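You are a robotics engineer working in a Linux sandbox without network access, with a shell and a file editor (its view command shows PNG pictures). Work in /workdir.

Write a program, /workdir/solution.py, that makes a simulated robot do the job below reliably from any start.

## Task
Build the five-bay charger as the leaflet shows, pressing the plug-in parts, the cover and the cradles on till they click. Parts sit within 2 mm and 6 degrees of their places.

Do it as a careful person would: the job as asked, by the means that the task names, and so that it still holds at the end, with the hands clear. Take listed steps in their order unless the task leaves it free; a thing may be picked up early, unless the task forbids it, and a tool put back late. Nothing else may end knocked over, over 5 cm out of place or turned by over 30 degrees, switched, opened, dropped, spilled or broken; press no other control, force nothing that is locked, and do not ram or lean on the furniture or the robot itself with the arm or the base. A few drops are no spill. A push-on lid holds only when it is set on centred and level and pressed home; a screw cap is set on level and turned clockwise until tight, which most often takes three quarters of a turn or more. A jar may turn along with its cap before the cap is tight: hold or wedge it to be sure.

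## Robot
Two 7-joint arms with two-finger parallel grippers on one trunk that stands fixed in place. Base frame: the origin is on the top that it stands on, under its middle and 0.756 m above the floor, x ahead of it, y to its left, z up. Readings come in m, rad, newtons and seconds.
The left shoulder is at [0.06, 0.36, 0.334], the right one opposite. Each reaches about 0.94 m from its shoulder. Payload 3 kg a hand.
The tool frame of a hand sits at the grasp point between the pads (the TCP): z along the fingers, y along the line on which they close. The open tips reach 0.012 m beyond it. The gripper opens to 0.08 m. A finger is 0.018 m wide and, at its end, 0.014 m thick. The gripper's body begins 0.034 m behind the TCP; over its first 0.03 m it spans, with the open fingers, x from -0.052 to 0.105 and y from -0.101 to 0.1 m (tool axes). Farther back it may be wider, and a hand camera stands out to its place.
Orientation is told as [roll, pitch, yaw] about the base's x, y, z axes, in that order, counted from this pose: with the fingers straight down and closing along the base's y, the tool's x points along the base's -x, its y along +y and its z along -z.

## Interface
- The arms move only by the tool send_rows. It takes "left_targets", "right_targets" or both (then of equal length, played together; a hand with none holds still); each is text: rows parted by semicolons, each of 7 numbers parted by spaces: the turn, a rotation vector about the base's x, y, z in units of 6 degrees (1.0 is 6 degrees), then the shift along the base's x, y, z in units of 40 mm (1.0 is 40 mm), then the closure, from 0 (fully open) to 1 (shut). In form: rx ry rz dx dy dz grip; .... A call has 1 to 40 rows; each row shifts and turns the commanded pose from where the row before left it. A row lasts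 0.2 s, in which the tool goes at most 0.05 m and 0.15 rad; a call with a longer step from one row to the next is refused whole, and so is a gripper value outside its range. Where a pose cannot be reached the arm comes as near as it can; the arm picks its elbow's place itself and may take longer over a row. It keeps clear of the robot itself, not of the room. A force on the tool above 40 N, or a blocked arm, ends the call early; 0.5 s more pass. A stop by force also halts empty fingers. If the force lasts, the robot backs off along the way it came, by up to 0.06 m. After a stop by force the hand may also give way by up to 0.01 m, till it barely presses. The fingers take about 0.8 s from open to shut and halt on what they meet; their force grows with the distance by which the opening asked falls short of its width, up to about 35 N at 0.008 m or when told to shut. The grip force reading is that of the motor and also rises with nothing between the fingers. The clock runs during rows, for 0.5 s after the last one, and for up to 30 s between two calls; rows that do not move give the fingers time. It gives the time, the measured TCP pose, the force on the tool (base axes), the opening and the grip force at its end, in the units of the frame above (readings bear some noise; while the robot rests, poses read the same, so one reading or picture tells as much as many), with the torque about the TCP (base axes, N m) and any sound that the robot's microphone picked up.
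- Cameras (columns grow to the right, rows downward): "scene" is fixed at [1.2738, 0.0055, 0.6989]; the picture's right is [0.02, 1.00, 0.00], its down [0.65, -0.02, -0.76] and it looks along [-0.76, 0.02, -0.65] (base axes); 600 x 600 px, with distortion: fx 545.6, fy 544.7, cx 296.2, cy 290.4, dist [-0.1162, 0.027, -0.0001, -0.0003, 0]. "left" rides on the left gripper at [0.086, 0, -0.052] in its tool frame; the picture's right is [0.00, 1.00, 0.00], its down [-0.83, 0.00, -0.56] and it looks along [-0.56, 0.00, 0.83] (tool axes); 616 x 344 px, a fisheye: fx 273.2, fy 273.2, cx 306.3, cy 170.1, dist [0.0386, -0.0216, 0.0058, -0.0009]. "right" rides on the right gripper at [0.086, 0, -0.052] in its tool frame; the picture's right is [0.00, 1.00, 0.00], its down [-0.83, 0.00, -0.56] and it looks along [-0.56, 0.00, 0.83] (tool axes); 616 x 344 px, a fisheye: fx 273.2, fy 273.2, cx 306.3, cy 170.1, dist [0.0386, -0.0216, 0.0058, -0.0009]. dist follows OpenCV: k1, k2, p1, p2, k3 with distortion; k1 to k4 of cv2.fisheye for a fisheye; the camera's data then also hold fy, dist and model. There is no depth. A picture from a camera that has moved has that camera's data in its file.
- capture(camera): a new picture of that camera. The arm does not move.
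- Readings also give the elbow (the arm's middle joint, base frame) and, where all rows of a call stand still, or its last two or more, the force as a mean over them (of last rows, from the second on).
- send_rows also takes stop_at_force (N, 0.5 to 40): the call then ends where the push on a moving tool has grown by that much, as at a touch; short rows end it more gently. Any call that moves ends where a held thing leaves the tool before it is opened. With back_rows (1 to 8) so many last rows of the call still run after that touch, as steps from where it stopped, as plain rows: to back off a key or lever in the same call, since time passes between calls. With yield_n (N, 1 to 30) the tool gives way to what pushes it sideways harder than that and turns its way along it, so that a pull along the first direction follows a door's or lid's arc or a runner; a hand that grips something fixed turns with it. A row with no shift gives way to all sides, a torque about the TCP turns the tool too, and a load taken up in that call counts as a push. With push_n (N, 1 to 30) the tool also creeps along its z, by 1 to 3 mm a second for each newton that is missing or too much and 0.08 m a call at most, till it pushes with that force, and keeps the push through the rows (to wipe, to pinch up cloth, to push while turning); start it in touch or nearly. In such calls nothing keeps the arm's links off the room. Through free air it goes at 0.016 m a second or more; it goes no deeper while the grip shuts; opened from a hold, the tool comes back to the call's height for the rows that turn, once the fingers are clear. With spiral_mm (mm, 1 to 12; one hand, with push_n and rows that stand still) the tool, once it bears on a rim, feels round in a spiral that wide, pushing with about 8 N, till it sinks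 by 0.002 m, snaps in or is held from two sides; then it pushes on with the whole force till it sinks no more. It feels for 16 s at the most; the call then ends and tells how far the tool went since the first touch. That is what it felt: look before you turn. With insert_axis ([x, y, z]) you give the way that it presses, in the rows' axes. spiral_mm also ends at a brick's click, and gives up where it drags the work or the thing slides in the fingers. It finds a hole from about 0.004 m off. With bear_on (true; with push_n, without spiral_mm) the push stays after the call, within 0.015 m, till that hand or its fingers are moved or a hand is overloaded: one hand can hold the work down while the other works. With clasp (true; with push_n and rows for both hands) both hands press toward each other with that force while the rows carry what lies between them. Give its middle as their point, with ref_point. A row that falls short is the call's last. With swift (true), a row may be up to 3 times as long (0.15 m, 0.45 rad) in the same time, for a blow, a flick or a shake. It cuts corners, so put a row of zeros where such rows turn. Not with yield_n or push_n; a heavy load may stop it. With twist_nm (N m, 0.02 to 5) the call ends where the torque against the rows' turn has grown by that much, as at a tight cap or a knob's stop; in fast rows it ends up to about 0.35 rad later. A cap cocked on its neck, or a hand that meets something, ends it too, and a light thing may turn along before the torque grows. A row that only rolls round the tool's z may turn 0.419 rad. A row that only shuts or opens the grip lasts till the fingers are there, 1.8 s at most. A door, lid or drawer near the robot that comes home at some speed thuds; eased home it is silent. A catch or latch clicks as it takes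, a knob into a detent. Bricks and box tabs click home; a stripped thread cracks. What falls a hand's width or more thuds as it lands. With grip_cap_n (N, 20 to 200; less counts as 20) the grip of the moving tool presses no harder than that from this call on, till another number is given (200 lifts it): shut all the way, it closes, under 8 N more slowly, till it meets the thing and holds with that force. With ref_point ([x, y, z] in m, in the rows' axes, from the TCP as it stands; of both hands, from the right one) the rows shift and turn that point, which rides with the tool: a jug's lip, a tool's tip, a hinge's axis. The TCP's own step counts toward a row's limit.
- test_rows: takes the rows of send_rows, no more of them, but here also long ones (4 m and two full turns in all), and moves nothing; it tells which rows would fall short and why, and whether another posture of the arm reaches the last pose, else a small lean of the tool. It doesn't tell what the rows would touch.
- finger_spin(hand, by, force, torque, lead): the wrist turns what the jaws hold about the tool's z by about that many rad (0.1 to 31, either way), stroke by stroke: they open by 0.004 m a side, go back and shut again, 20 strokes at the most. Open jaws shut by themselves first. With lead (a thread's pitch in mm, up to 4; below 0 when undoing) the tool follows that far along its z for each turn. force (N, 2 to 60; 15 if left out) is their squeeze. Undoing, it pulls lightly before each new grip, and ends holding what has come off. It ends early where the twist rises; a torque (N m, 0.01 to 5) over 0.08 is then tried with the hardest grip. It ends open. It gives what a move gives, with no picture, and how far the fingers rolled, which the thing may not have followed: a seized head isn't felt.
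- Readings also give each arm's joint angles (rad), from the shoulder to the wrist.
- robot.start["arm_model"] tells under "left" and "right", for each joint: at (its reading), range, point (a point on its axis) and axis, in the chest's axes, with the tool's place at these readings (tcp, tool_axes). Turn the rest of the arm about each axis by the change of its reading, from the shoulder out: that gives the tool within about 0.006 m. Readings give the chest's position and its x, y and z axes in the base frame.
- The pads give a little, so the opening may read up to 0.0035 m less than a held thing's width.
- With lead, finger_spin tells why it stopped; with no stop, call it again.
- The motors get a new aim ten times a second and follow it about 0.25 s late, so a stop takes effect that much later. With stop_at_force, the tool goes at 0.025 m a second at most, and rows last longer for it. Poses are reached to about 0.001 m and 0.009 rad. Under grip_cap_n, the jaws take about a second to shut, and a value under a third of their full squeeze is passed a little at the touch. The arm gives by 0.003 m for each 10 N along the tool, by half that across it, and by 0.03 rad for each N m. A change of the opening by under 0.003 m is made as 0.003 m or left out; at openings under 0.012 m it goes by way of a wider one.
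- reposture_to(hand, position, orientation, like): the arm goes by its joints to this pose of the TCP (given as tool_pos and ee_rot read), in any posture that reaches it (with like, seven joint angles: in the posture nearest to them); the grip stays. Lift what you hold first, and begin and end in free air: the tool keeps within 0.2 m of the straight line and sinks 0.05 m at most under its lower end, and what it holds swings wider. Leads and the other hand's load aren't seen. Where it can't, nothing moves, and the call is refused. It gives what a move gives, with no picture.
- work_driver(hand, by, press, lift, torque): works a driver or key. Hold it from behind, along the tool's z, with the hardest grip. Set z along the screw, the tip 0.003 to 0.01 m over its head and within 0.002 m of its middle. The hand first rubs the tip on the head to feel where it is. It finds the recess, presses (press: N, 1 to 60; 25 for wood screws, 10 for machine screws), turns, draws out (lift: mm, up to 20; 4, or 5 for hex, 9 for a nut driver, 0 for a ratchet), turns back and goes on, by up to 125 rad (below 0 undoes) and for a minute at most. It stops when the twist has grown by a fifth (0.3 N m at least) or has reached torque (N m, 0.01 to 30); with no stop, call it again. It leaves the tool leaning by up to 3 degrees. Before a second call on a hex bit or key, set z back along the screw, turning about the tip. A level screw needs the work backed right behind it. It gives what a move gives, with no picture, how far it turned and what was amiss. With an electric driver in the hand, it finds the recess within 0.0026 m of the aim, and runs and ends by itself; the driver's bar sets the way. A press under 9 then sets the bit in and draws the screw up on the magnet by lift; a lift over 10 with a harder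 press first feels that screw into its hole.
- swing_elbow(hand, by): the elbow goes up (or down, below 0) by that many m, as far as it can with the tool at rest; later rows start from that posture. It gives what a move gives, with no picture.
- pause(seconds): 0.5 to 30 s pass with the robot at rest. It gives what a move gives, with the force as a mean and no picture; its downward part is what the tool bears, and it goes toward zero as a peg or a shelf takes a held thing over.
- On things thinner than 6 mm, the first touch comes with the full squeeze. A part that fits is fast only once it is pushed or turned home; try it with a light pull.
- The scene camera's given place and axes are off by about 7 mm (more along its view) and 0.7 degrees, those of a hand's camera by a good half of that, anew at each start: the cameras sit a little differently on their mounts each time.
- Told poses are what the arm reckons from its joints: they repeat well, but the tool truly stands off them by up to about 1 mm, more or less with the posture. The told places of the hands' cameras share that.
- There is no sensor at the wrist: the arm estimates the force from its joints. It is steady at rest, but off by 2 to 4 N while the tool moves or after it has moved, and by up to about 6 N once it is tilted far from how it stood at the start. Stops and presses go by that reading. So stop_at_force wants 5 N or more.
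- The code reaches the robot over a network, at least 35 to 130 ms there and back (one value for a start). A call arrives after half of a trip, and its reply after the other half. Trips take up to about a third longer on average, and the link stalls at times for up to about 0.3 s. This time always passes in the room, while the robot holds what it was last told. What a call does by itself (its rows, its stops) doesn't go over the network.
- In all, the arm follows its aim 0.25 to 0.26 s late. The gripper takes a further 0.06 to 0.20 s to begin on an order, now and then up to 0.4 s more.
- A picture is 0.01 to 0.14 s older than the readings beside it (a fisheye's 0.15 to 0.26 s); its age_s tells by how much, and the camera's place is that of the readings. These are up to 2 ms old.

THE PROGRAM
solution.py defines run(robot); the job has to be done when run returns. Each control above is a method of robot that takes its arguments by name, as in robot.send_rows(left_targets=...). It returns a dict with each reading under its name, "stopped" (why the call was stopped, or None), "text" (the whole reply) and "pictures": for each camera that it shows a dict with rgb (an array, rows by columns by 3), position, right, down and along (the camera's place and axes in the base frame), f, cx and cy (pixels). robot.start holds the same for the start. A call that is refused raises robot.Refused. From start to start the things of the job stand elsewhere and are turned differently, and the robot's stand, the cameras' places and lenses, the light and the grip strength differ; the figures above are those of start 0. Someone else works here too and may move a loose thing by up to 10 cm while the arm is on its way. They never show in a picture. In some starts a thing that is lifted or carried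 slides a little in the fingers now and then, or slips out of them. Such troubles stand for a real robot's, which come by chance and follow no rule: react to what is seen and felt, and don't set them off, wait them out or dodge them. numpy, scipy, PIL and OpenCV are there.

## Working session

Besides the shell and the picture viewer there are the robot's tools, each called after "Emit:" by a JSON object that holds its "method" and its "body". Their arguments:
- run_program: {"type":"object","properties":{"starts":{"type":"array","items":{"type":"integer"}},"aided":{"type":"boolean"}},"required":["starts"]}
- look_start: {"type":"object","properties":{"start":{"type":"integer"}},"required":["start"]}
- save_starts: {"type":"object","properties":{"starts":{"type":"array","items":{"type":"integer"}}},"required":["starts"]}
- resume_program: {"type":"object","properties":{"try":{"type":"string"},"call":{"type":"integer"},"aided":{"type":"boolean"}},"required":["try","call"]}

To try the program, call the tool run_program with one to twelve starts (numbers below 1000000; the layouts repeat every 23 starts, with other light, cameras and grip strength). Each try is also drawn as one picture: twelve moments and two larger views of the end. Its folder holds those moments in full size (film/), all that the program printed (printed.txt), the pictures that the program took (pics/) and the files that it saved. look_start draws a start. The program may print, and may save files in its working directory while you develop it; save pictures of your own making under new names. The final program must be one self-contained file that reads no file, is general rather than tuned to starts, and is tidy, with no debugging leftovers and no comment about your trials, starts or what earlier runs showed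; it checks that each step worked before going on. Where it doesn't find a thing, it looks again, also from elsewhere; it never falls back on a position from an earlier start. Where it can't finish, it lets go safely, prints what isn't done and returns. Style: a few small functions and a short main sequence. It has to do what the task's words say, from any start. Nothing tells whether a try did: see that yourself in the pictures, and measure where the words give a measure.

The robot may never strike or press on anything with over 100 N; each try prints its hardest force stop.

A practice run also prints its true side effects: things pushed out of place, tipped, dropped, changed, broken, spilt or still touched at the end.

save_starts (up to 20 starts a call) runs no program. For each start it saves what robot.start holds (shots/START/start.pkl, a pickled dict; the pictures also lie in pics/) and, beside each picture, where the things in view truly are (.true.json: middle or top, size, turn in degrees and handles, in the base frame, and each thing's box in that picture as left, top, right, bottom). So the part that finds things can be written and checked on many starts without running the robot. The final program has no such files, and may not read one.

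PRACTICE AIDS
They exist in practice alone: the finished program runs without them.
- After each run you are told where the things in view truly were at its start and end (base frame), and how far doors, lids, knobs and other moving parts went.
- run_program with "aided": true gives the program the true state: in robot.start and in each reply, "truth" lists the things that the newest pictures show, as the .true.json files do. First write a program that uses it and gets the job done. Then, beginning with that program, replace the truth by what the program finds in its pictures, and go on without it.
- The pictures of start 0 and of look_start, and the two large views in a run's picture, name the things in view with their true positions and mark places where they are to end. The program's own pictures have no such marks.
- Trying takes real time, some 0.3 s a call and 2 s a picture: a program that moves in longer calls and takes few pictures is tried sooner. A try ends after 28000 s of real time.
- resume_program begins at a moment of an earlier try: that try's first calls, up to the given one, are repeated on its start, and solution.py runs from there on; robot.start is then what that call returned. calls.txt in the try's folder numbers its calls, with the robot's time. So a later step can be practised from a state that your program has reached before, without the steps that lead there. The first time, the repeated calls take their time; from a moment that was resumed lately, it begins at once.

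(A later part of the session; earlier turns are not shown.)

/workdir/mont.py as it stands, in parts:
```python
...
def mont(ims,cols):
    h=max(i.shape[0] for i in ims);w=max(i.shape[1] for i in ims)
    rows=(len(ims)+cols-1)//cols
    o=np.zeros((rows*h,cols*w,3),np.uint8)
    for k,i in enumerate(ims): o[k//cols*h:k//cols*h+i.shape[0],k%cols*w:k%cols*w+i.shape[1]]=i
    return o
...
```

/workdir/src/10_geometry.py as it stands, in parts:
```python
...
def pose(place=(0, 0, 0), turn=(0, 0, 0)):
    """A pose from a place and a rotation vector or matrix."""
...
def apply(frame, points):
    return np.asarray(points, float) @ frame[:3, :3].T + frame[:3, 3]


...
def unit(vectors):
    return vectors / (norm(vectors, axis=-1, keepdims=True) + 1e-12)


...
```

```bash
cd /workdir && cat dev/dv.py dev/rec.py dev/ex_base.py dev/a1.py tab.py mont.py camlib.py; cat solution.py
```

```text
import glob,pickle,sys,time
sys.path.insert(0,'/workdir')
for f in sorted(glob.glob('/workdir/src/*.py')): exec(compile(open(f).read(),f,'exec'))
from mont import mont
np.set_printoptions(suppress=True,linewidth=170,precision=2)
def draw(v,things,s=3,gam=.55,others=(),crop=None):
    im=cv2.resize((255*(v.picture['rgb']/255)**gam).astype(np.uint8)[...,::-1],None,fx=s,fy=s,interpolation=cv2.INTER_CUBIC)
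    for th in things:
        k=v.edges(th,list(things)+list(others))
        for u in (v.project(apply(th.pose,th.shape.points[k]))+.5)*s-.5: cv2.circle(im,tuple(np.round(u*4).astype(int)),3,(0,0,255),-1,cv2.LINE_AA,2)
    if crop is not None:
        c=(v.project(crop[0])*s).astype(int);r=crop[1]
        im=cv2.copyMakeBorder(im,r,r,r,r,0);c=np.clip(c,0,np.array(im.shape[1::-1])-2*r);im=im[c[1]:c[1]+2*r,c[0]:c[0]+2*r]
    return im
def o6(a,b):
    e=offset(a,b);e[:3]/=DEG;return e
def tool_of(r,h): return pose(np.array(r[h+'_tool_pos'])*1000,Rotation.from_euler('xyz',r[h+'_ee_rot']).as_matrix()@np.diag([-1.,1,-1]))
def kit_truth(T):
    b=[t for t in T if 'board' in t['name']][0];return pose(np.array(b['centre'])*1000,Z*b['yaw']*DEG)@pose((0,-93,-12.3))

class _Rec:
    def __init__(s,r): s._r=r; s.start=r.start; s.Refused=r.Refused; s.log=[('start',{},r.start)]
    def __getattr__(s,n):
        f=getattr(s._r,n)
        def g(**k):
            o=f(**k); s.log.append((n,k,o)); return o
        return g
_run=run
def run(robot):
    import pickle
    r=_Rec(robot)
    try: _run(r)
    finally: pickle.dump(r.log,open('log.pkl','wb'))
import numpy as np, cv2, pickle, time, os
from scipy.spatial.transform import Rotation as Rot
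R0=np.diag([-1.,1,-1])
def Rz(a): return Rot.from_rotvec([0,0,a]).as_matrix()
def Rv(v): return Rot.from_rotvec(v).as_matrix()
def unit(v): v=np.asarray(v,float); return v/np.linalg.norm(v)
class Bot:
    def __init__(s,robot):
        s.r=robot; s.last=robot.start; s.grip={h:float(np.clip(1-robot.start[h+'_opening']/0.08,0,1)) for h in('left','right')}; s.shots=[]
    def pose(s,h):
        return np.array(s.last[h+'_tool_pos']),Rot.from_euler('xyz',s.last[h+'_ee_rot']).as_matrix()@R0
    def move(s,h,p=None,R=None,grip=None,step=0.045,rstep=0.14,hold=0,**kw):
        p0,Ra=s.pose(h)
        if p is None:p=p0
        if R is None:R=Ra
        if grip is not None:s.grip[h]=grip
        rv=Rot.from_matrix(R@Ra.T).as_rotvec(); d=np.array(p)-p0
        n=int(max(1,np.ceil(np.linalg.norm(d)/step),np.ceil(np.linalg.norm(rv)/rstep)))
        row=' '.join('%.5f'%v for v in [*(rv/n/np.radians(6)),*(d/n/0.04),s.grip[h]])
        rows=[row]*n+['0 0 0 0 0 0 %.4f'%s.grip[h]]*hold
        while rows:
            s.last=s.r.send_rows(**{h+'_targets':';'.join(rows[:40])},**kw); rows=rows[40:]
            if s.last['stopped']: print('STOP',s.last['stopped']);break
        p1,R1=s.pose(h)
        print(h,'t',s.last['clock'],'err mm',np.round((p1-p)*1000,1),'deg',np.round(np.degrees(Rot.from_matrix(R1@R.T).as_rotvec()),2),'F',s.last[h+'_ft_force'],'open',s.last[h+'_opening'])
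        return s.last
    def shot(s,c,tag=''):
        r=s.r.capture(camera=c); s.shots.append((tag,c,r)); return r
    def save(s):
        pickle.dump(s.shots,open('shots.pkl','wb'))
    def look(s,h,target,dist,yaw,elev,tag=''):
        """camera looks at target from dist, heading yaw, looking down by elev"""
        along=Rz(yaw)@np.array([np.cos(elev),0,-np.sin(elev)])
        R=Rz(yaw)@Rv([0,elev-np.arctan2(.8278,.5611),0])@R0
        p=np.array(target)-along*dist-R@np.array([.086,0,-.052])
        s.move(h,p,R)
        return s.shot(h,tag)
exec(open('/workdir/dev/dv.py').read())
from scipy.optimize import least_squares
def fk(m,q):
    T=pose((0,0,333.9));ax=[];pt=[]
    for a,p,d in zip(m['axis'],m['point'],np.array(q)-m['at']):
        a=unit(np.array(a));p=np.array(p)*1000;ax.append(T[:3,:3]@a);pt.append(apply(T,p));T=T@pose(p,a*d)@pose(-p)
    return T@pose(np.array(m['tcp'])*1000,np.array(m['tool_axes']).T),np.array(ax),np.array(pt)
out={}
for run,h in (('006_start34','left'),('006_start3','right')):
    L=pickle.load(open(f'/workdir/runs/{run}/log.pkl','rb'));K=kit_truth(L[0][2]['truth']);m=L[0][2]['arm_model'][h];D=[]
    for i,(n,k,o) in enumerate(L[:44]):
        if 'clock' in o:r=o
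        if n=='capture' and k['camera']==h:
            p=o['pictures'][h];T=tool_of(r,h);C=told_pose(p);v=View(p,C,gripper(inv(C)@T,80))
            Kk=K if not D else C@inv(D[-1][1])@D[-1][2] if L[i-1][0]=='pause' else K
            F,W=fit([(v,Thing(FIXTURE,Kk)),(v,Thing(BOARD,Kk@pose((0,93,8))))],Kk,spread(1,5),reaches=(14,12,10,8,6,5,4,3,2,2,1.5,1.5,1.5))
            D.append((T,C,F,np.array(r[h+'_joint angles'])))
            print(i,L[i-1][0][:5],'told',o6(pose((86,0,-52),np.array([[0,1,0],[-.8275,0,-.5615],[-.5615,0,.8275]]).T),inv(T)@C),'kit',o6(K,F),np.round(agreement(Thing(FIXTURE,F),[v])[0],2),'fk',o6(fk(m,D[-1][3])[0],T)[3:])
    for mode in (0,1):
        def res(x):
            e=[]
            for T,C,F,q in D:
                dq=fk(m,q+x[12:]/1000*mode)[0]@inv(fk(m,q)[0])
                a=dq@C@pose(x[3:6],x[:3]/1000);b=nudged(K,np.r_[x[6:9]/1000,x[9:12]])@inv(F)@C
                e.append(offset(a@pose((0,30,100)),b@pose((0,30,100)))*[200,200,200,1,1,1])
            return np.r_[np.ravel(e),x[12:]*.03]
        x=least_squares(res,np.zeros(19),loss='soft_l1',f_scale=.3).x;print(x,'\n rms',res(x)[:-7].reshape(-1,6).std(0)*[5,5,5,1,1,1]);out[run,mode]=x
pickle.dump(out,open('/workdir/dev/a1.pkl','wb'))
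import json,numpy as np,pickle,sys
for s in map(int,sys.argv[1:]):
    T={}
    for c in ['scene','left','right']:
        for t in json.load(open(f'shots/{s}/pics/000_{c}.true.json'))['things']:
            T[(t['name'],tuple(t['centre']))]=t
    T=list(T.values())
    b=[t for t in T if 'board' in t['name']][0]
    a=np.radians(b['yaw']);R=np.array([[np.cos(a),np.sin(a)],[-np.sin(a),np.cos(a)]])
    d=pickle.load(open(f'shots/{s}/start.pkl','rb'))
    print('==',s,len(T),'board',b['centre'],b['yaw'],'L',d['left_tool_pos'],'R',d['right_tool_pos'],np.round(d['left_ee_rot'],1),np.round(d['right_ee_rot'],1))
    o=''
    for t in T:
        if t is b: continue
        p=R@(np.array(t['centre'][:2])-b['centre'][:2])*1000
        o+=f"{t['name'].split()[-1][:4]}({p[0]:.0f},{p[1]:.0f},{1000*(t['centre'][2]-b['centre'][2]):.0f} y{(t['yaw']-b['yaw']+180)%360-180:.0f}"+(f" t{t['tilt']}" if t['tilt'] else '')+") "
    print(o)
import cv2,numpy as np,sys
def mont(ims,cols):
    h=max(i.shape[0] for i in ims);w=max(i.shape[1] for i in ims)
    rows=(len(ims)+cols-1)//cols
    o=np.zeros((rows*h,cols*w,3),np.uint8)
    for k,i in enumerate(ims): o[k//cols*h:k//cols*h+i.shape[0],k%cols*w:k%cols*w+i.shape[1]]=i
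    return o
if __name__=='__main__':
    out=sys.argv[1];cols=int(sys.argv[2]);s=float(sys.argv[3])
    cv2.imwrite(out,mont([cv2.resize(cv2.imread(f),None,fx=s,fy=s,interpolation=cv2.INTER_CUBIC) for f in sys.argv[4:]],cols))
import numpy as np, cv2, pickle, json
from scipy.spatial.transform import Rotation as Rot
def Rz(a): return Rot.from_rotvec([0,0,a]).as_matrix()
class Cam:
    def __init__(s,p):
        s.rgb=p['rgb']; s.o=np.array(p['position'],float)
        U,_,V=np.linalg.svd(np.c_[p['right'],p['down'],p['along']]); s.R=U@V
        s.K=np.array([[p['f'],0,p['cx']],[0,p.get('fy',p['f']),p['cy']],[0,0,1.]]); s.d=np.array(p['dist'],float); s.fish=p['model']=='fisheye'
    def proj(s,P):
        Q=(np.asarray(P,float)-s.o)@s.R; x,y,z=Q[...,0],Q[...,1],Q[...,2]; d=s.d
        if s.fish:
            r=np.hypot(x,y)+1e-12; t=np.arctan2(r,z); t2=t*t; k=t*(1+t2*(d[0]+t2*(d[1]+t2*(d[2]+t2*d[3]))))/r; u,v=x*k,y*k
        else:
            x,y=x/z,y/z; r2=x*x+y*y; k=1+r2*(d[0]+r2*(d[1]+r2*d[4])); u=x*k+2*d[2]*x*y+d[3]*(r2+2*x*x); v=y*k+d[2]*(r2+2*y*y)+2*d[3]*x*y
        return np.stack([u*s.K[0,0]+s.K[0,2],v*s.K[1,1]+s.K[1,2]],-1)
    def ray(s,uv):
        uv=np.asarray(uv,float).reshape(-1,1,2)
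        n=(cv2.fisheye.undistortPoints if s.fish else cv2.undistortPoints)(uv,s.K,s.d).reshape(-1,2)
        d=np.c_[n,np.ones(len(n))]@s.R.T
        return d/np.linalg.norm(d,axis=1)[:,None]
    def onz(s,uv,z):
        d=s.ray(uv); return s.o+d*((z-s.o[2])/d[:,2])[:,None]
def truth(s):
    T={}
    for c in ['scene','left','right']:
        for t in json.load(open(f'/workdir/shots/{s}/pics/000_{c}.true.json'))['things']:
            T[(t['name'],tuple(t['centre']))]=t
    return list(T.values())
import numpy as np, cv2, pickle, time, os
from scipy.spatial.transform import Rotation as Rot
R0=np.diag([-1.,1,-1])
def Rz(a): return Rot.from_rotvec([0,0,a]).as_matrix()
def Rv(v): return Rot.from_rotvec(v).as_matrix()
def unit(v): v=np.asarray(v,float); return v/np.linalg.norm(v)
class Bot:
    def __init__(s,robot):
        s.r=robot; s.last=robot.start; s.grip={h:float(np.clip(1-robot.start[h+'_opening']/0.08,0,1)) for h in('left','right')}; s.shots=[]
    def pose(s,h):
        return np.array(s.last[h+'_tool_pos']),Rot.from_euler('xyz',s.last[h+'_ee_rot']).as_matrix()@R0
    def move(s,h,p=None,R=None,grip=None,step=0.045,rstep=0.14,hold=0,**kw):
        p0,Ra=s.pose(h)
        if p is None:p=p0
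        if R is None:R=Ra
        if grip is not None:s.grip[h]=grip
        rv=Rot.from_matrix(R@Ra.T).as_rotvec(); d=np.array(p)-p0
        n=int(max(1,np.ceil(np.linalg.norm(d)/step),np.ceil(np.linalg.norm(rv)/rstep)))
        row=' '.join('%.5f'%v for v in [*(rv/n/np.radians(6)),*(d/n/0.04),s.grip[h]])
        rows=[row]*n+['0 0 0 0 0 0 %.4f'%s.grip[h]]*hold
        while rows:
            s.last=s.r.send_rows(**{h+'_targets':';'.join(rows[:40])},**kw); rows=rows[40:]
            if s.last['stopped']: print('STOP',s.last['stopped']);break
        p1,R1=s.pose(h)
        print(h,'t',s.last['clock'],'err mm',np.round((p1-p)*1000,1),'deg',np.round(np.degrees(Rot.from_matrix(R1@R.T).as_rotvec()),2),'F',s.last[h+'_ft_force'],'open',s.last[h+'_opening'])
        return s.last
    def shot(s,c,tag=''):
        r=s.r.capture(camera=c); s.shots.append((tag,c,r)); return r
    def save(s):
        pickle.dump(s.shots,open('shots.pkl','wb'))
    def look(s,h,target,dist,yaw,elev,tag=''):
        """camera looks at target from dist, heading yaw, looking down by elev"""
        along=Rz(yaw)@np.array([np.cos(elev),0,-np.sin(elev)])
        R=Rz(yaw)@Rv([0,elev-np.arctan2(.8278,.5611),0])@R0
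        p=np.array(target)-along*dist-R@np.array([.086,0,-.052])
        s.move(h,p,R)
        return s.shot(h,tag)
def run(robot):
    b=Bot(robot)
    T=robot.start['truth']
    bd=[t for t in T if 'board' in t['name']][0]
    a=np.radians(bd['yaw']); o=np.array(bd['centre'])-Rz(a)@[0,.093,.0125]
    K=lambda x,y,z=0:o+Rz(a)@np.array([x,y,z])/1000
    V=0.975;H=np.pi/2
    park={'left':[.42,.55,.36],'right':[.6,-.25,.33]}
    b.move('left',b.pose('left')[0]*[1,1,0]+[0,0,.36])
    for h in park: b.move(h,park[h])
    b.shot('scene','scene')
    for h in (['left'] if a>.5 else ['right']):
        b.move(h,K(0,0,340),Rz(a)@R0)
        b.look(h,K(0,40,0),.25,a+H,H,'cal')
        for x,y,d,yaw,el in ((0,20,.2,H,V),(0,20,.15,H,V),(0,10,.125,H,V),(60,10,.125,H,V),(120,10,.125,H,V),(60,10,.125,H,V),(0,10,.125,H,V),(-60,10,.125,H,V),(60,10,.16,H/2,V),(100,10,.16,0,V),(60,10,.16,-H/2,V),(60,30,.16,-H,V),(60,30,.16,-H,H),(60,30,.16,-H*1.5,V)):
            b.look(h,K(x,y,0),d,a+yaw,el,'cal')
            if yaw==H and x: b.last=robot.pause(seconds=.5); b.shot(h,'again')
        b.move(h,K(0,0,150),Rz(a-H)@R0)
        b.move(h,K(20,-125,45),Rz(a-H)@R0)
        for g in (0,.25,.5,.75,.85,1,0):
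            b.move(h,grip=g); b.shot(h,'finger')
        p,R=b.pose(h)
        for d in ([.3,0,0],)*3+([-.3,0,0],)*4+([0,.3,0],)*3+([0,-.3,0],)*4+([0,0,0],)*2+([0,0,.3],)*3+([0,0,-.3],)*3:
            b.last=robot.send_rows(**{h+'_targets':'0 0 0 %f %f %f 0'%tuple(np.array(d)/40)}); print('step',d,np.round((b.pose(h)[0]-p)*1000,1))
        b.move(h,K(0,0,360),R0); b.move(h,park[h],R0)
    if a<.5: return
    c=np.array([.55,0,.3])
    b.move('right',c,Rz(0)@Rv([1.0,0,0])@R0,grip=.5)
    for R in (Rv([1.0,0,0])@R0,Rv([1.0,0,0])@Rz(H)@R0,Rv([1.0,0,0])@Rz(H/2)@R0,Rv([.3,0,0])@Rz(H)@R0):
        b.move('right',c,R)
        b.look('left',c,.2,-H,.3,'other'); b.shot('scene','scene')

class _Rec:
    def __init__(s,r): s._r=r; s.start=r.start; s.Refused=r.Refused; s.log=[('start',{},r.start)]
    def __getattr__(s,n):
        f=getattr(s._r,n)
        def g(**k):
            o=f(**k); s.log.append((n,k,o)); return o
        return g
_run=run
def run(robot):
    import pickle
    r=_Rec(robot)
    try: _run(r)
    finally: pickle.dump(r.log,open('log.pkl','wb'))
```

View /workdir/start0/pics/000_scene.png

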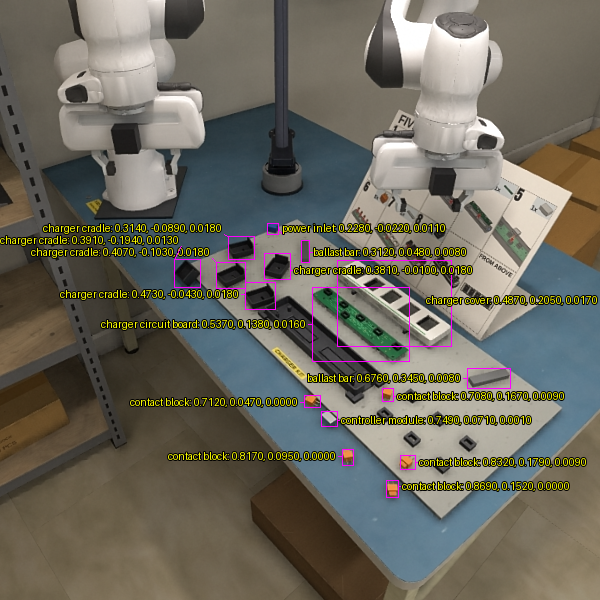

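```bash
cd /workdir && python3 tab.py $(seq 0 22); ls runs runs/*/ | head -60; ls v | head -80
```

```text
== 0 16 board [0.537, 0.138, 0.016] 37.0 L [0.5053, 0.2404, 0.2407] R [0.5234, -0.2102, 0.3188] [0. 0. 0.] [0. 0. 0.]
inle(-343,58,-5 y118) bar(-234,64,-8 y-38) bar(236,82,-8 y-112) bloc(260,-145,-7 y-178 t90) bloc(274,-189,-16 y-128 t90) bloc(85,-178,-16 y112 t90) bloc(154,-80,-7 y29 t90) bloc(198,-203,-16 y64 t90) modu(129,-181,-15 y1) cove(0,84,1 y0) crad(-160,-106,2 y-11) crad(-249,-114,2 y0) crad(-316,-177,-3 y-90 t34) crad(-315,-47,2 y-13) crad(-214,-24,2 y29) 
== 1 16 board [0.587, 0.172, 0.014] 33.0 L [0.5114, 0.4357, 0.2898] R [0.5232, -0.0921, 0.3134] [0. 0. 0.] [ 0.  0. -0.]
inle(-134,-27,-5 y27) bar(-228,54,-7 y113) bar(221,105,-7 y74) bloc(182,-180,-15 y47 t90) bloc(230,-160,-6 y24 t90) bloc(313,50,-6 y-79 t90) bloc(155,11,-6 y52 t90) bloc(260,-72,-6 y-145 t90) modu(324,-12,-5 y18) cove(-12,83,2 y0) crad(-143,-163,3 y-101) crad(-248,-117,3 y0) crad(-358,-178,-3 y67 t23) crad(-180,-39,3 y0) crad(-333,54,3 y-32) 
== 2 16 board [0.511, 0.169, 0.019] 51.0 L [0.531, 0.3491, 0.2803] R [0.6594, -0.1113, 0.2507] [0. 0. 0.] [0. 0. 0.]
inle(-294,9,-5 y-155) bar(-213,94,-7 y98) bar(248,68,-7 y61) bloc(258,-186,-15 y27 t90) bloc(178,-142,-6 y153 t90) bloc(311,-60,-5 y-149 t79) bloc(171,-228,-15 y-157 t90) bloc(230,-147,-6 y-10 t90) modu(336,-15,-5 y-123) cove(-27,94,2 y-176) crad(-137,-156,3 y-89) crad(-248,-117,3 y0) crad(-304,-181,-1 y18 t20) crad(-281,84,3 y-93) crad(-215,-32,3 y171) 
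== 3 16 board [0.483, -0.034, 0.012] 15.0 L [0.5455, 0.1258, 0.255] R [0.5133, -0.2914, 0.3246] [0. 0. 0.] [ 0. -0.  0.]
inle(-260,-13,-5 y98) bar(-189,43,-7 y123) bar(188,58,-7 y-87) bloc(227,8,-6 y51 t90) bloc(149,-183,-14 y172 t90) bloc(287,30,-6 y-126 t90) bloc(198,-160,-6 y31 t90) bloc(246,-200,-15 y-61 t90) modu(272,-21,-5 y-34) cove(1,84,1 y0) crad(-187,-152,2 y101) crad(-313,17,2 y166) crad(-317,-157,2 y-63) crad(-162,-31,2 y175) crad(-108,-181,-2 y55 t18) 
== 4 16 board [0.56, 0.217, 0.02] 52.0 L [0.5278, 0.3877, 0.3399] R [0.6809, -0.102, 0.3019] [0. 0. 0.] [0. 0. 0.]
inle(-298,91,-5 y161) bar(-229,81,-7 y147) bar(225,21,-7 y-125) bloc(191,-211,-15 y-66 t90) bloc(200,-175,-10 y158 t50) bloc(362,9,-14 y-103 t90) bloc(176,10,-6 y-17 t90) bloc(204,-45,-6 y-4 t90) modu(287,-132,-5 y123) cove(-0,83,1 y0) crad(-22,-158,2 y81) crad(-197,-146,2 y80) crad(-310,-56,2 y-160) crad(-164,-25,2 y72) crad(-334,-146,2 y-102) 
== 5 16 board [0.55, 0.161, 0.014] 38.0 L [0.4901, 0.2845, 0.2661] R [0.6588, -0.1685, 0.2891] [ 0. -0.  0.] [0. 0. 0.]
inle(-270,2,-5 y-126) bar(-233,107,-7 y-61) bar(228,84,-7 y-177) bloc(255,-94,-6 y32 t90) bloc(258,-139,-6 y68 t90) bloc(41,-42,-6 y-179 t90) bloc(162,-155,-6 y-56 t90) bloc(258,-14,-6 y-169 t90) modu(384,-61,-14 y-9 t180) cove(-0,84,2 y0) crad(-105,-164,2 y-49) crad(-316,-115,2 y73) crad(-318,-182,-3 y-90 t27) crad(-205,-39,2 y0) crad(-357,47,1 y123 t26) 
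== 6 16 board [0.531, 0.126, 0.012] 41.0 L [0.5083, 0.3503, 0.3352] R [0.6222, -0.0935, 0.2572] [0. 0. 0.] [0. 0. 0.]
inle(-267,93,-5 y-52) bar(-186,79,-8 y-134) bar(170,97,-8 y44) bloc(154,-200,-16 y-32 t90) bloc(243,-141,-7 y-27 t90) bloc(347,-50,-7 y-10 t90) bloc(264,-81,-7 y-20 t90) bloc(194,-162,-7 y-18 t90) modu(366,-19,-15 y-97 t90) cove(0,84,1 y0) crad(-101,-165,2 y-124) crad(-267,15,2 y-68) crad(-313,-176,-1 y-52 t22) crad(-341,61,2 y22) crad(-182,-6,2 y-76) 
== 7 16 board [0.605, 0.159, 0.011] 36.0 L [0.5586, 0.3731, 0.2761] R [0.6041, -0.2003, 0.3423] [0. 0. 0.] [0. 0. 0.]
inle(-199,-27,-5 y-17) bar(-192,73,-7 y-14) bar(199,66,-7 y38) bloc(256,-168,-6 y4 t90) bloc(145,-8,-6 y-112 t90) bloc(312,-81,-6 y-28 t90) bloc(146,-94,-6 y171 t90) bloc(241,-84,-6 y-55 t90) modu(289,-2,-5 y92) cove(0,84,2 y0) crad(-182,-141,3 y-67) crad(-358,-160,-1 y168 t20) crad(-278,-47,3 y53) crad(-90,-185,-2 y76 t25) crad(-287,97,3 y30) 
== 8 16 board [0.559, 0.232, 0.019] 55.0 L [0.4579, 0.3803, 0.3382] R [0.6342, -0.1166, 0.2659] [0. 0. 0.] [0. 0. 0.]
inle(-257,123,-5 y-48) bar(-165,46,-7 y75) bar(176,36,-7 y54) bloc(265,-107,-6 y-174 t90) bloc(177,-26,-6 y16 t90) bloc(258,76,-6 y96 t90) bloc(224,-167,-6 y-63 t90) bloc(192,-81,-6 y43 t90) modu(101,-187,-10 y-104 t90) cove(1,85,1 y0) crad(-65,-163,2 y158) crad(-330,55,2 y65) crad(-282,-135,2 y98) crad(-180,-37,2 y0) crad(-289,-18,2 y108) 
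== 9 16 board [0.572, 0.206, 0.018] 36.0 L [0.4597, 0.4107, 0.3316] R [0.6084, -0.0773, 0.3251] [0. 0. 0.] [0. 0. 0.]
inle(-150,1,-5 y10) bar(-198,36,-8 y-5) bar(249,50,-8 y-141) bloc(212,-55,-7 y-95 t90) bloc(231,-176,-16 y-114 t90) bloc(337,-65,-7 y-22 t90) bloc(146,-192,-16 y173 t90) bloc(259,-178,-15 y139 t90) modu(82,-158,-6 y-47) cove(-1,84,1 y0) crad(-147,-181,-2 y-4 t22) crad(-287,15,2 y162) crad(-345,-186,-2 y20 t15) crad(-306,91,2 y-7) crad(-312,-60,2 y173) 
== 10 16 board [0.53, 0.247, 0.02] 40.0 L [0.4601, 0.42, 0.3082] R [0.6453, -0.0996, 0.3442] [0. 0. 0.] [0. 0. 0.]
inle(-100,-178,-14 y104) bar(-216,103,-7 y15) bar(173,47,-7 y-88) bloc(268,-133,-6 y-79 t90) bloc(239,-146,-6 y-69 t90) bloc(316,-55,-6 y178 t90) bloc(141,-196,-15 y-5 t90) bloc(233,-89,-6 y74 t90) modu(273,96,-5 y123) cove(1,84,2 y0) crad(-180,-115,2 y0) crad(-256,-154,2 y163) crad(-322,41,2 y-54) crad(-160,-23,2 y-124) crad(-247,-37,2 y0) 
== 11 16 board [0.557, 0.226, 0.015] 49.0 L [0.4895, 0.4735, 0.2681] R [0.5708, 0.0107, 0.3173] [ 0.  0. -0.] [0. 0. 0.]
inle(-260,57,-5 y179) bar(-217,104,-7 y20) bar(236,57,-7 y-95) bloc(153,-182,-15 y56 t90) bloc(162,-80,-6 y150 t90) bloc(328,-77,-6 y143 t90) bloc(215,-150,-6 y-62 t90) bloc(139,-21,-6 y20 t90) modu(297,93,-5 y137) cove(-0,84,1 y0) crad(-188,-150,2 y-179) crad(-172,-33,2 y-149) crad(-333,-44,2 y172) crad(-311,28,2 y150) crad(-249,-37,2 y0) 
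== 12 16 board [0.568, 0.186, 0.017] 45.0 L [0.4752, 0.3175, 0.3437] R [0.5505, -0.1213, 0.3473] [0. 0. 0.] [0. 0. 0.]
inle(-332,-115,-5 y-84) bar(-222,75,-7 y96) bar(226,80,-7 y59) bloc(144,-95,-6 y87 t90) bloc(216,-122,-6 y134 t90) bloc(133,-25,-6 y-124 t90) bloc(178,-195,-15 y-130 t90) bloc(226,-11,-6 y-140 t90) modu(322,-155,-5 y90) cove(1,83,2 y0) crad(-169,-180,-2 y-101 t24) crad(-209,-35,3 y-179) crad(-286,78,3 y-84) crad(-315,-31,3 y-159) crad(-325,-173,1 y-152 t26) 
== 13 16 board [0.509, 0.116, 0.014] 31.0 L [0.6085, 0.3051, 0.3352] R [0.5728, -0.1663, 0.2655] [ 0.  0. -0.] [0. 0. 0.]
inle(-311,91,-5 y-37) bar(-230,33,-7 y-4) bar(230,75,-7 y55) bloc(186,-193,-15 y-145 t90) bloc(198,-21,-6 y133 t90) bloc(53,-179,-14 y177 t77) bloc(227,-202,-15 y53 t90) bloc(264,-202,-15 y113 t90) modu(294,49,-5 y67) cove(11,87,2 y-9) crad(-180,-116,3 y0) crad(-277,-142,3 y-139) crad(-174,-183,-3 y-89 t24) crad(-198,-35,3 y-34) crad(-253,109,3 y45) 
== 14 16 board [0.553, 0.177, 0.018] 34.0 L [0.5238, 0.356, 0.3222] R [0.6079, -0.1385, 0.2995] [0. 0. 0.] [0. 0. 0.]
inle(-89,-180,-10 y-158 t31) bar(-188,61,-7 y175) bar(231,33,-7 y4) bloc(268,-69,-6 y42 t90) bloc(225,-92,-6 y146 t90) bloc(254,98,-6 y55 t90) bloc(259,-199,-15 y-12 t90) bloc(163,-181,-14 y-179 t90) modu(344,-161,-5 y-118) cove(0,84,2 y0) crad(-186,-79,2 y120) crad(-330,-17,2 y-135) crad(-326,-178,0 y-145 t21) crad(-311,74,2 y3) crad(-240,-158,2 y131) 
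== 15 16 board [0.558, 0.174, 0.012] 32.0 L [0.5306, 0.4174, 0.3073] R [0.6527, -0.1479, 0.3168] [0. 0. 0.] [0. 0. 0.]
inle(-267,105,-5 y93) bar(-196,32,-8 y142) bar(230,34,-8 y4) bloc(171,-66,-7 y131 t90) bloc(203,-195,-16 y-13 t90) bloc(308,-181,-15 y-177 t90) bloc(193,-143,-7 y-39 t90) bloc(246,-130,-7 y-86 t90) modu(304,93,-6 y173) cove(30,79,1 y-177) crad(-176,-163,2 y-177) crad(-239,-157,2 y86) crad(-353,-171,-2 y130 t21) crad(-337,53,2 y91) crad(40,-155,2 y90) 
== 16 16 board [0.518, 0.206, 0.02] 48.0 L [0.5105, 0.4737, 0.3358] R [0.5501, -0.0878, 0.2708] [-0.  0.  0.] [0. 0. 0.]
inle(-232,-135,-5 y-90) bar(-184,71,-8 y-51) bar(249,115,-8 y-160) bloc(154,0,-7 y-180 t90) bloc(189,-183,-15 y-176 t90) bloc(133,-31,-7 y2 t90) bloc(271,-122,-7 y-89 t90) bloc(142,-146,-7 y-29 t90) modu(309,-2,-6 y-22) cove(0,84,1 y0) crad(-116,-181,-1 y35 t18) crad(-364,22,-2 y-48 t17) crad(-314,-175,0 y140 t26) crad(-220,-28,2 y-151) crad(-277,86,2 y147) 
== 17 16 board [0.492, -0.037, 0.012] 14.0 L [0.5481, 0.1141, 0.2808] R [0.477, -0.276, 0.2389] [0. 0. 0.] [0. 0. 0.]
inle(-230,-167,-5 y15) bar(-174,69,-7 y-160) bar(227,105,-7 y-100) bloc(144,-154,-6 y-153 t90) bloc(249,9,-6 y41 t90) bloc(379,-14,-15 y-27 t90) bloc(188,-23,-6 y-180 t90) bloc(150,-47,-6 y-44 t90) modu(338,54,-5 y116) cove(-1,85,1 y0) crad(-180,-116,2 y0) crad(-245,-88,2 y-125) crad(-316,-116,2 y0) crad(75,-176,0 y128 t23) crad(-321,40,2 y-128) 
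== 18 16 board [0.59, 0.194, 0.02] 45.0 L [0.5523, 0.3819, 0.278] R [0.6569, -0.0865, 0.3529] [ 0.  0. -0.] [ 0.  0. -0.]
inle(-318,-144,-5 y-169) bar(-177,74,-7 y-122) bar(228,58,-7 y16) bloc(211,-165,-6 y-127 t90) bloc(192,-129,-6 y-157 t90) bloc(335,-69,-6 y-38 t90) bloc(240,-88,-6 y-176 t90) bloc(174,-79,-6 y16 t90) modu(283,109,-5 y13) cove(0,83,1 y0) crad(-180,-115,2 y0) crad(-163,-51,2 y-3) crad(-255,-185,-3 y-78 t25) crad(-52,-184,-3 y-88 t23) crad(-298,26,2 y-26) 
== 19 16 board [0.54, 0.215, 0.014] 53.0 L [0.4731, 0.476, 0.2813] R [0.4854, -0.0026, 0.2986] [0. 0. 0.] [0. 0. 0.]
inle(-297,2,-5 y-173) bar(-198,39,-7 y-180) bar(177,51,-7 y-112) bloc(155,-82,-6 y37 t90) bloc(204,-22,-6 y163 t90) bloc(292,-160,-6 y73 t90) bloc(235,-154,-6 y-12 t90) bloc(238,-6,-6 y94 t90) modu(327,-59,-5 y111) cove(-0,84,1 y0) crad(-167,-180,-2 y-88 t34) crad(-220,-97,2 y23) crad(-216,-25,2 y4) crad(-306,-51,2 y1) crad(-261,120,2 y58) 
== 20 16 board [0.567, 0.197, 0.015] 46.0 L [0.5301, 0.3749, 0.2402] R [0.6682, -0.1876, 0.2895] [0. 0. 0.] [0. 0. 0.]
inle(-307,-41,-5 y5) bar(-246,57,-8 y-122) bar(211,110,-8 y38) bloc(268,-177,-15 y-175 t90) bloc(201,-85,-7 y-102 t90) bloc(266,119,-7 y-146 t90) bloc(242,-3,-7 y27 t90) bloc(253,-74,-7 y-46 t90) modu(125,-147,-6 y-150) cove(-1,84,1 y0) crad(-179,-117,2 y0) crad(-259,-63,2 y-83) crad(-336,-145,2 y-148) crad(-171,-12,2 y128) crad(-363,1,-2 y-44 t18) 
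== 21 16 board [0.565, 0.207, 0.015] 49.0 L [0.5385, 0.3994, 0.3383] R [0.6137, -0.121, 0.2417] [0. 0. 0.] [0. 0. 0.]
inle(-298,-132,-5 y112) bar(-181,84,-8 y94) bar(227,60,-8 y-175) bloc(238,-149,-7 y-164 t90) bloc(233,-4,-7 y65 t90) bloc(364,-62,-15 y-95 t90) bloc(206,-202,-16 y106 t90) bloc(268,-191,-16 y75 t90) modu(331,34,-6 y-159) cove(-0,84,1 y0) crad(-180,-128,2 y89) crad(-292,-60,2 y-140) crad(-315,19,2 y96) crad(-198,-12,2 y31) crad(-256,103,2 y-39) 
== 22 16 board [0.53, 0.208, 0.021] 45.0 L [0.5101, 0.4373, 0.2652] R [0.6421, -0.0162, 0.3376] [0. 0. 0.] [0. 0. 0.]
inle(-260,90,-5 y-112) bar(-250,133,-7 y0) bar(248,54,-7 y101) bloc(206,-115,-6 y81 t90) bloc(267,-106,-6 y84 t90) bloc(297,-74,-6 y89 t90) bloc(269,-180,-14 y-179 t90) bloc(179,-25,-6 y98 t90) modu(315,48,-5 y-104) cove(1,84,2 y0) crad(-181,-115,2 y0) crad(-343,-40,2 y-71) crad(-326,-165,2 y-17) crad(-156,3,2 y-75) crad(-249,-14,2 y169) 
runs:
003_start9
004_start9
005_start19
006_start3
006_start34

runs/003_start9/:
pics

runs/004_start9/:
calls.txt
film
film.png
pics
printed.txt
shots.pkl
solution.py

runs/005_start19/:
calls.txt
film
film.png
pics
printed.txt
shots.pkl
solution.py

runs/006_start3/:
calls.txt
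film
film.png
log.pkl
pics
printed.txt
solution.py

runs/006_start34/:
calls.txt
film
film.png
log.pkl
pics
printed.txt
solution.py
a.png
b.png
c.png
```

```bash
cd /workdir && cat > /tmp/m.py <<'E'
exec(open('/workdir/dev/dv.py').read())
S=pickle.load(open('runs/005_start19/shots.pkl','rb'))
print([(i,t) for i,(t,c,r) in enumerate(S)])
ims=[r['pictures'][c]['rgb'][...,::-1] for t,c,r in S if c=='left']
cv2.imwrite('v/a.png',mont([ims[i] for i in (0,1,2,3,4,5,8,14,20,26,32,38,44,50,54)],3))
E
python3 /tmp/m.py
```

```text
[(0, 'top -110 84'), (1, 'top -55 84'), (2, 'top 0 84'), (3, 'top 55 84'), (4, 'top 110 84'), (5, 'top 110 0'), (6, 'top 55 0'), (7, 'top 0 0'), (8, 'top -55 0'), (9, 'top -110 0'), (10, 'top -110 -90'), (11, 'top -55 -90'), (12, 'top 0 -90'), (13, 'top 55 -90'), (14, 'top 110 -90'), (15, 'front 110'), (16, 'front 0'), (17, 'front -110'), (18, 'lowfront -110'), (19, 'lowfront 0'), (20, 'lowfront 110'), (21, 'inend'), (22, 'outend-'), (23, 'outend-b'), (24, 'back -110'), (25, 'back 0'), (26, 'back 110'), (27, 'outend'), (28, 'outend'), (29, 'outendb'), (30, 'inend-'), (31, 'power inlet'), (32, 'power inlet'), (33, 'power inlet'), (34, 'power inlet'), (35, 'power inlet'), (36, 'power inlet'), (37, 'charger cradle'), (38, 'charger cradle'), (39, 'charger cradle'), (40, 'charger cradle'), (41, 'charger cradle'), (42, 'charger cradle'), (43, 'contact block'), (44, 'contact block'), (45, 'contact block'), (46, 'contact block'), (47, 'contact block'), (48, 'contact block'), (49, 'controller module'), (50, 'controller module'), (51, 'controller module'), (52, 'controller module'), (53, 'controller module'), (54, 'controller module'), (55, 'wide'), (56, 'wide'), (57, 'wide')]
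```

View /workdir/v/a.png

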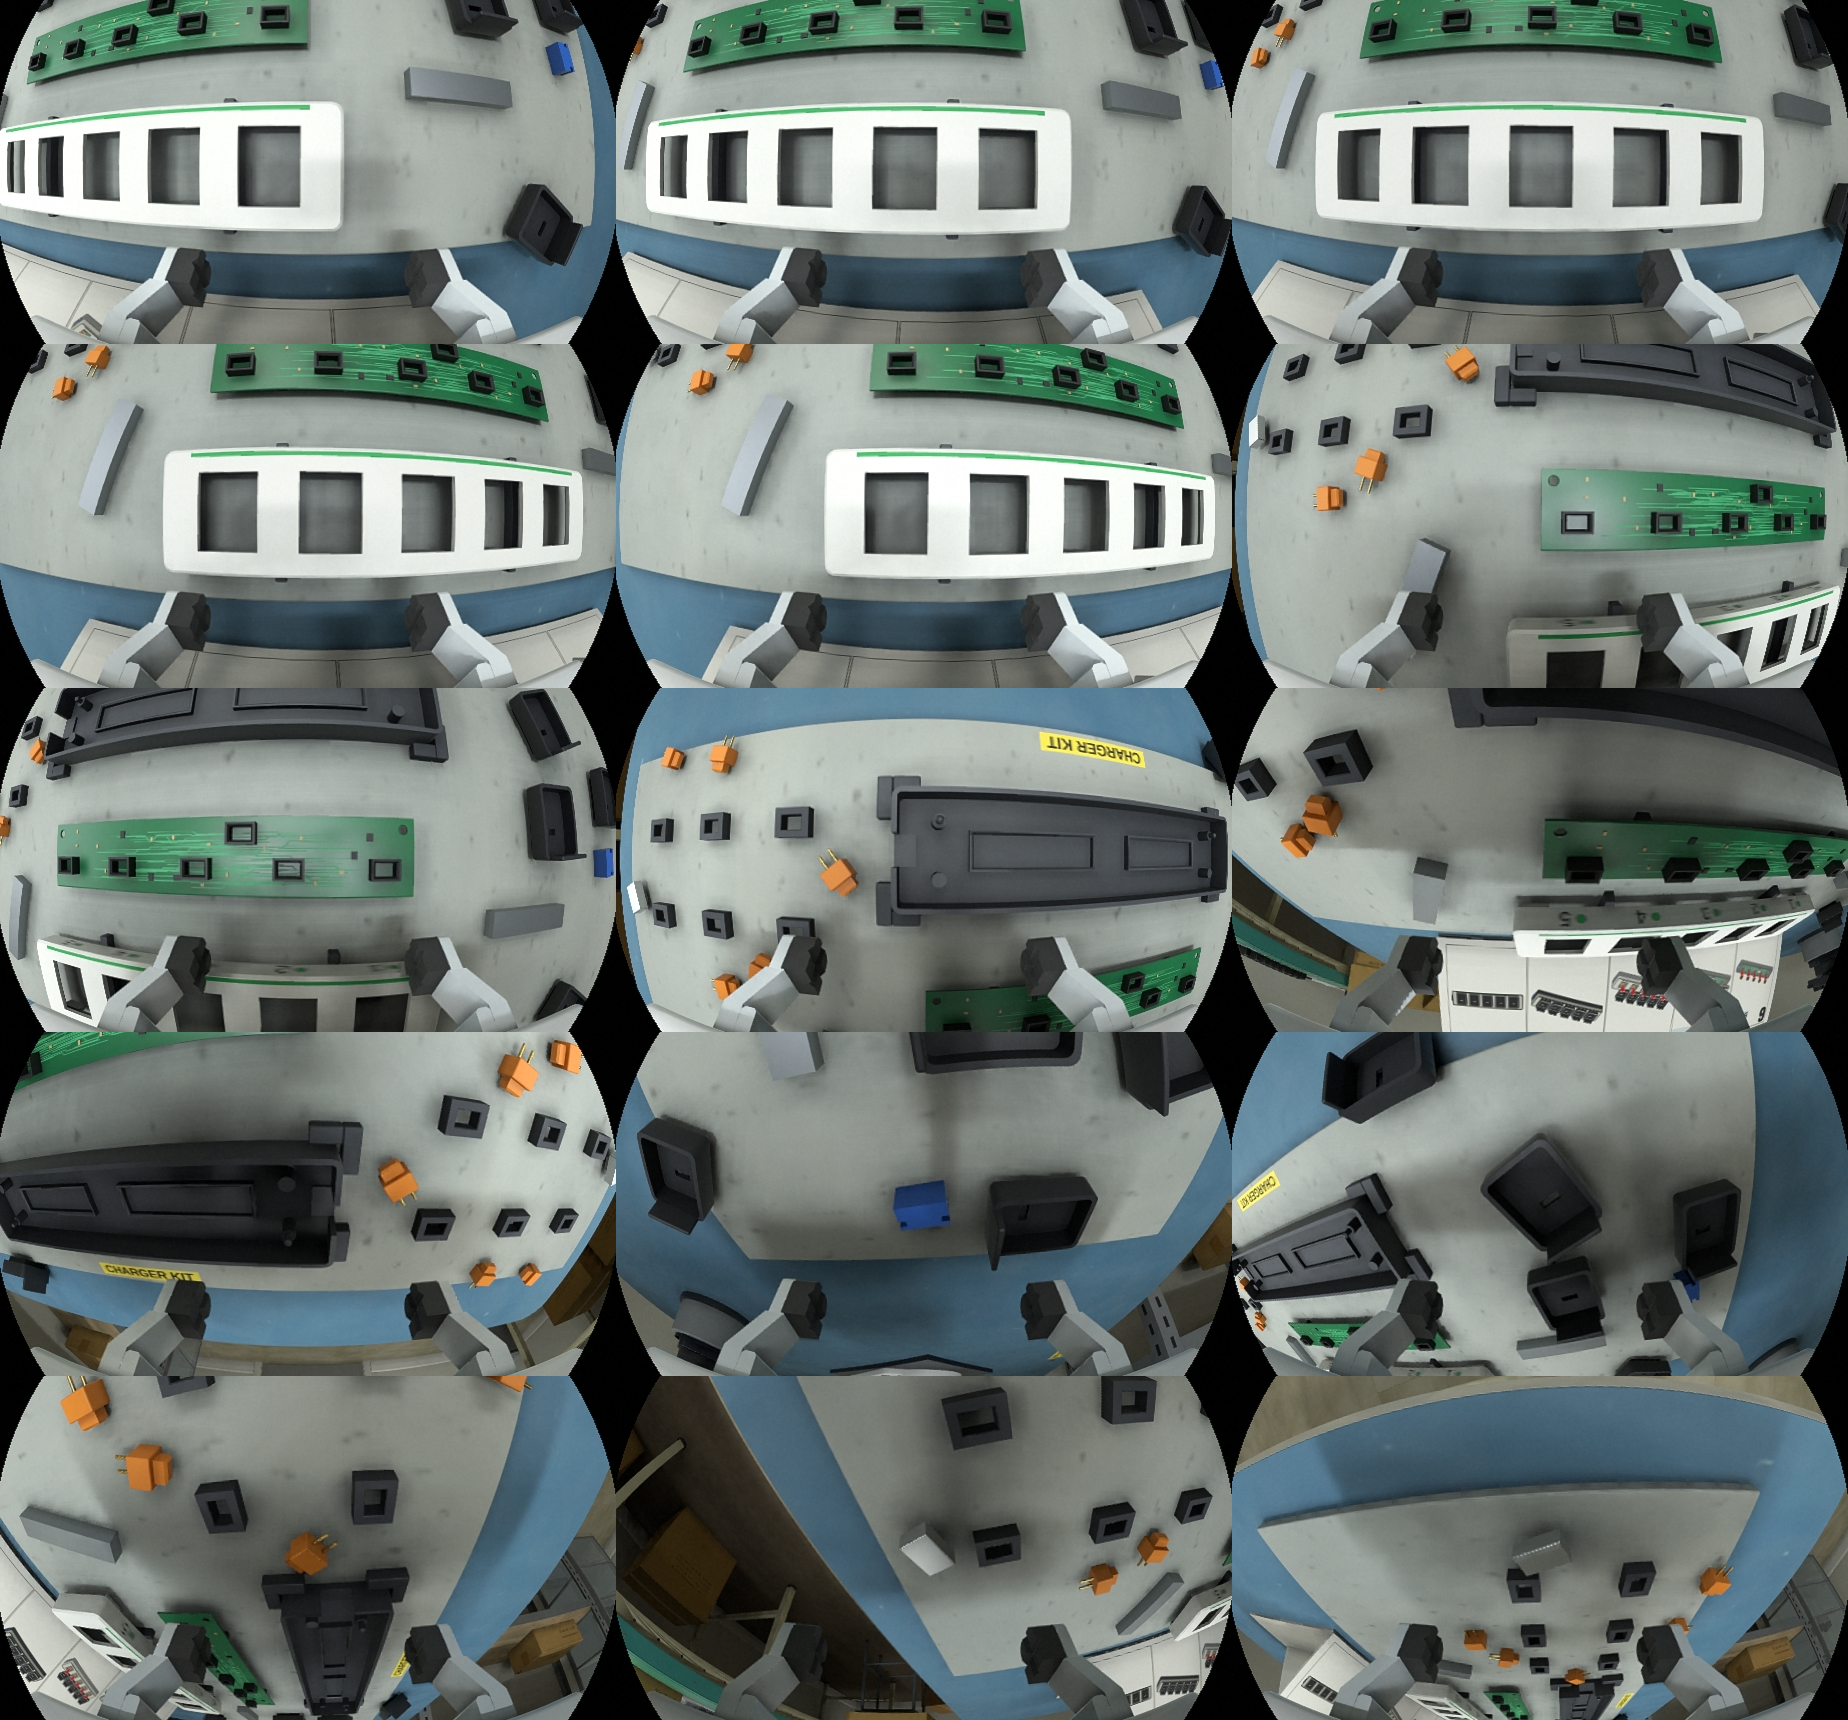

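```bash
cd /workdir && cat > /tmp/m.py <<'E'
exec(open('/workdir/dev/dv.py').read())
d=pickle.load(open('shots/0/start.pkl','rb'))
print([k for k in d])
for h in ('left','right'):
    for k,v in d['arm_model'][h].items(): print(h,k,v)
print(d['arm_model'].keys(), d['chest position'], d['chest axes'])
def fk(m,q):
    T=pose((0,0,333.9));ax=[];pt=[]
    for a,p,d in zip(m['axis'],m['point'],np.array(q)-m['at']):
        a=unit(np.array(a));p=np.array(p)*1000;ax.append(T[:3,:3]@a);pt.append(apply(T,p));T=T@pose(p,a*d)@pose(-p)
    return T@pose(np.array(m['tcp'])*1000,np.array(m['tool_axes']).T),np.array(ax),np.array(pt)
for x in fk(d['arm_model']['left'],np.zeros(7)): print(x)
L=pickle.load(open('runs/006_start3/log.pkl','rb'))
print(L[2][2]['text'])
ims=[cv2.imread(f'shots/{s}/pics/000_scene.png') for s in (2,3,8,9,13,19)]
cv2.imwrite('v/a.png',mont(ims,3))
E
python3 /tmp/m.py
```

```text
['stopped', 'text', 'clock', 'left_tool_pos', 'left_ee_rot', 'left_ft_force', 'left_wrist_torque', 'left_opening', 'left_grasp_force', 'left_joint angles', 'left_elbow', 'right_tool_pos', 'right_ee_rot', 'right_ft_force', 'right_wrist_torque', 'right_opening', 'right_grasp_force', 'right_joint angles', 'right_elbow', 'chest position', 'chest axes', 'pictures', 'arm_model']
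left at [-0.15691, -0.14032, 0.41905, 2.47523, 0.07976, 0.79744, 0.20263]
left range [[-2.86234, 2.86234], [-1.72788, 1.72788], [-2.86234, 2.86234], [0.10472, 3.03687], [-2.86234, 2.86234], [-0.57596, 3.12414], [-3.64774, 2.07694]]
left point [[0.06, 0.36, 0.0], [0.06, 0.36, 0.0], [0.0163, 0.3531, 0.3129], [0.0953, 0.3316, 0.3235], [0.4192, 0.2584, 0.1137], [0.4192, 0.2584, 0.1137], [0.5053, 0.2407, 0.0066]]
left axis [[0.0, 0.0, -1.0], [-0.1563, 0.9877, 0.0], [0.1382, 0.0219, -0.9902], [0.2551, 0.9652, 0.0569], [-0.7002, 0.1438, 0.6993], [0.2012, 0.9796, 0.0], [0.001, -0.0002, 1.0]]
left slides [False, False, False, False, False, False, False]
left tcp [0.5052, 0.2407, -0.0934]
left tool_axes [[-1.0, -0.0001, 0.001], [-0.0001, 1.0, 0.0002], [-0.001, 0.0002, -1.0]]
right at [0.19583, -0.16616, 0.11275, 2.29441, 0.02304, 1.01159, 0.29461]
right range [[-2.86234, 2.86234], [-1.72788, 1.72788], [-2.86234, 2.86234], [0.10472, 3.03687], [-2.86234, 2.86234], [-0.57596, 3.12414], [-3.64774, 2.07694]]
right point [[0.06, -0.36, 0.0], [0.06, -0.36, 0.0], [0.0088, -0.3702, 0.3117], [0.0862, -0.3453, 0.3252], [0.4391, -0.236, 0.1917], [0.4391, -0.236, 0.1917], [0.5233, -0.2103, 0.0848]]
right axis [[0.0, 0.0, 1.0], [-0.1946, 0.9809, 0.0], [-0.1622, -0.0322, 0.9862], [-0.3023, 0.953, -0.0186], [0.8113, 0.247, -0.5298], [-0.2907, 0.9568, 0.0009], [0.0005, 0.0011, -1.0]]
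right slides [False, False, False, False, False, False, False]
right tcp [0.5234, -0.2102, -0.0152]
right tool_axes [[-1.0, -0.0003, -0.0005], [-0.0003, 1.0, 0.0011], [0.0005, 0.0011, -1.0]]
dict_keys(['left', 'right']) [0.0, 0.0, 0.3339] [[1.0, 0.0, 0.0], [0.0, 1.0, 0.0], [0.0, 0.0, 1.0]]
[[   1.     -0.     -0.    -28.04]
 [   0.      1.      0.    360.02]
 [   0.     -0.      1.   1240.99]
 [   0.      0.      0.      1.  ]]
[[ 0.  0. -1.]
 [-0.  1.  0.]
 [ 0.  0. -1.]
 [-0.  1. -0.]
 [ 0. -0. -1.]
 [-0.  1. -0.]
 [ 0. -0. -1.]]
[[  60.    360.    333.9 ]
 [  60.    360.    333.9 ]
 [  59.96  360.02  649.91]
 [ 142.51  360.03  649.97]
 [  60.01  360.06 1034.  ]
 [  60.01  360.06 1034.  ]
 [ -28.02  360.04 1140.99]]
clock: 3.8
left_tool_pos: [0.4192, 0.551, 0.3587]
left_ee_rot: [-0.003, 0.0, 0.0]
left_ft_force: [-1.8, -1.0, -1.2]
left_wrist_torque: [0.28, -0.19, -0.06]
left_opening: 0.08
left_grasp_force: 0.1
left_joint angles: [0.492, -0.707, -0.838, 2.431, -0.525, 1.272, -0.042]
left_elbow: [-0.0549, 0.4909, 0.6099]
right_tool_pos: [0.5133, -0.2911, 0.3245]
right_ee_rot: [0.0, -0.002, 0.0]
right_ft_force: [-0.7, -0.1, -0.8]
right_wrist_torque: [-0.14, 0.02, -0.24]
right_opening: 0.08
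right_grasp_force: 0.0
right_joint angles: [0.075, -0.258, 0.072, 2.375, 0.023, 1.023, 0.133]
right_elbow: [0.058, -0.354, 0.6611]
left joints allow a turn about the tool's z of: [4.189, -2.443]
chest position: [-0.0001, 0.0, 0.3339]
chest axes: [[1.0, 0.0001, 0.0], [-0.0001, 1.0, 0.0], [0.0, 0.0, 1.0]]
```

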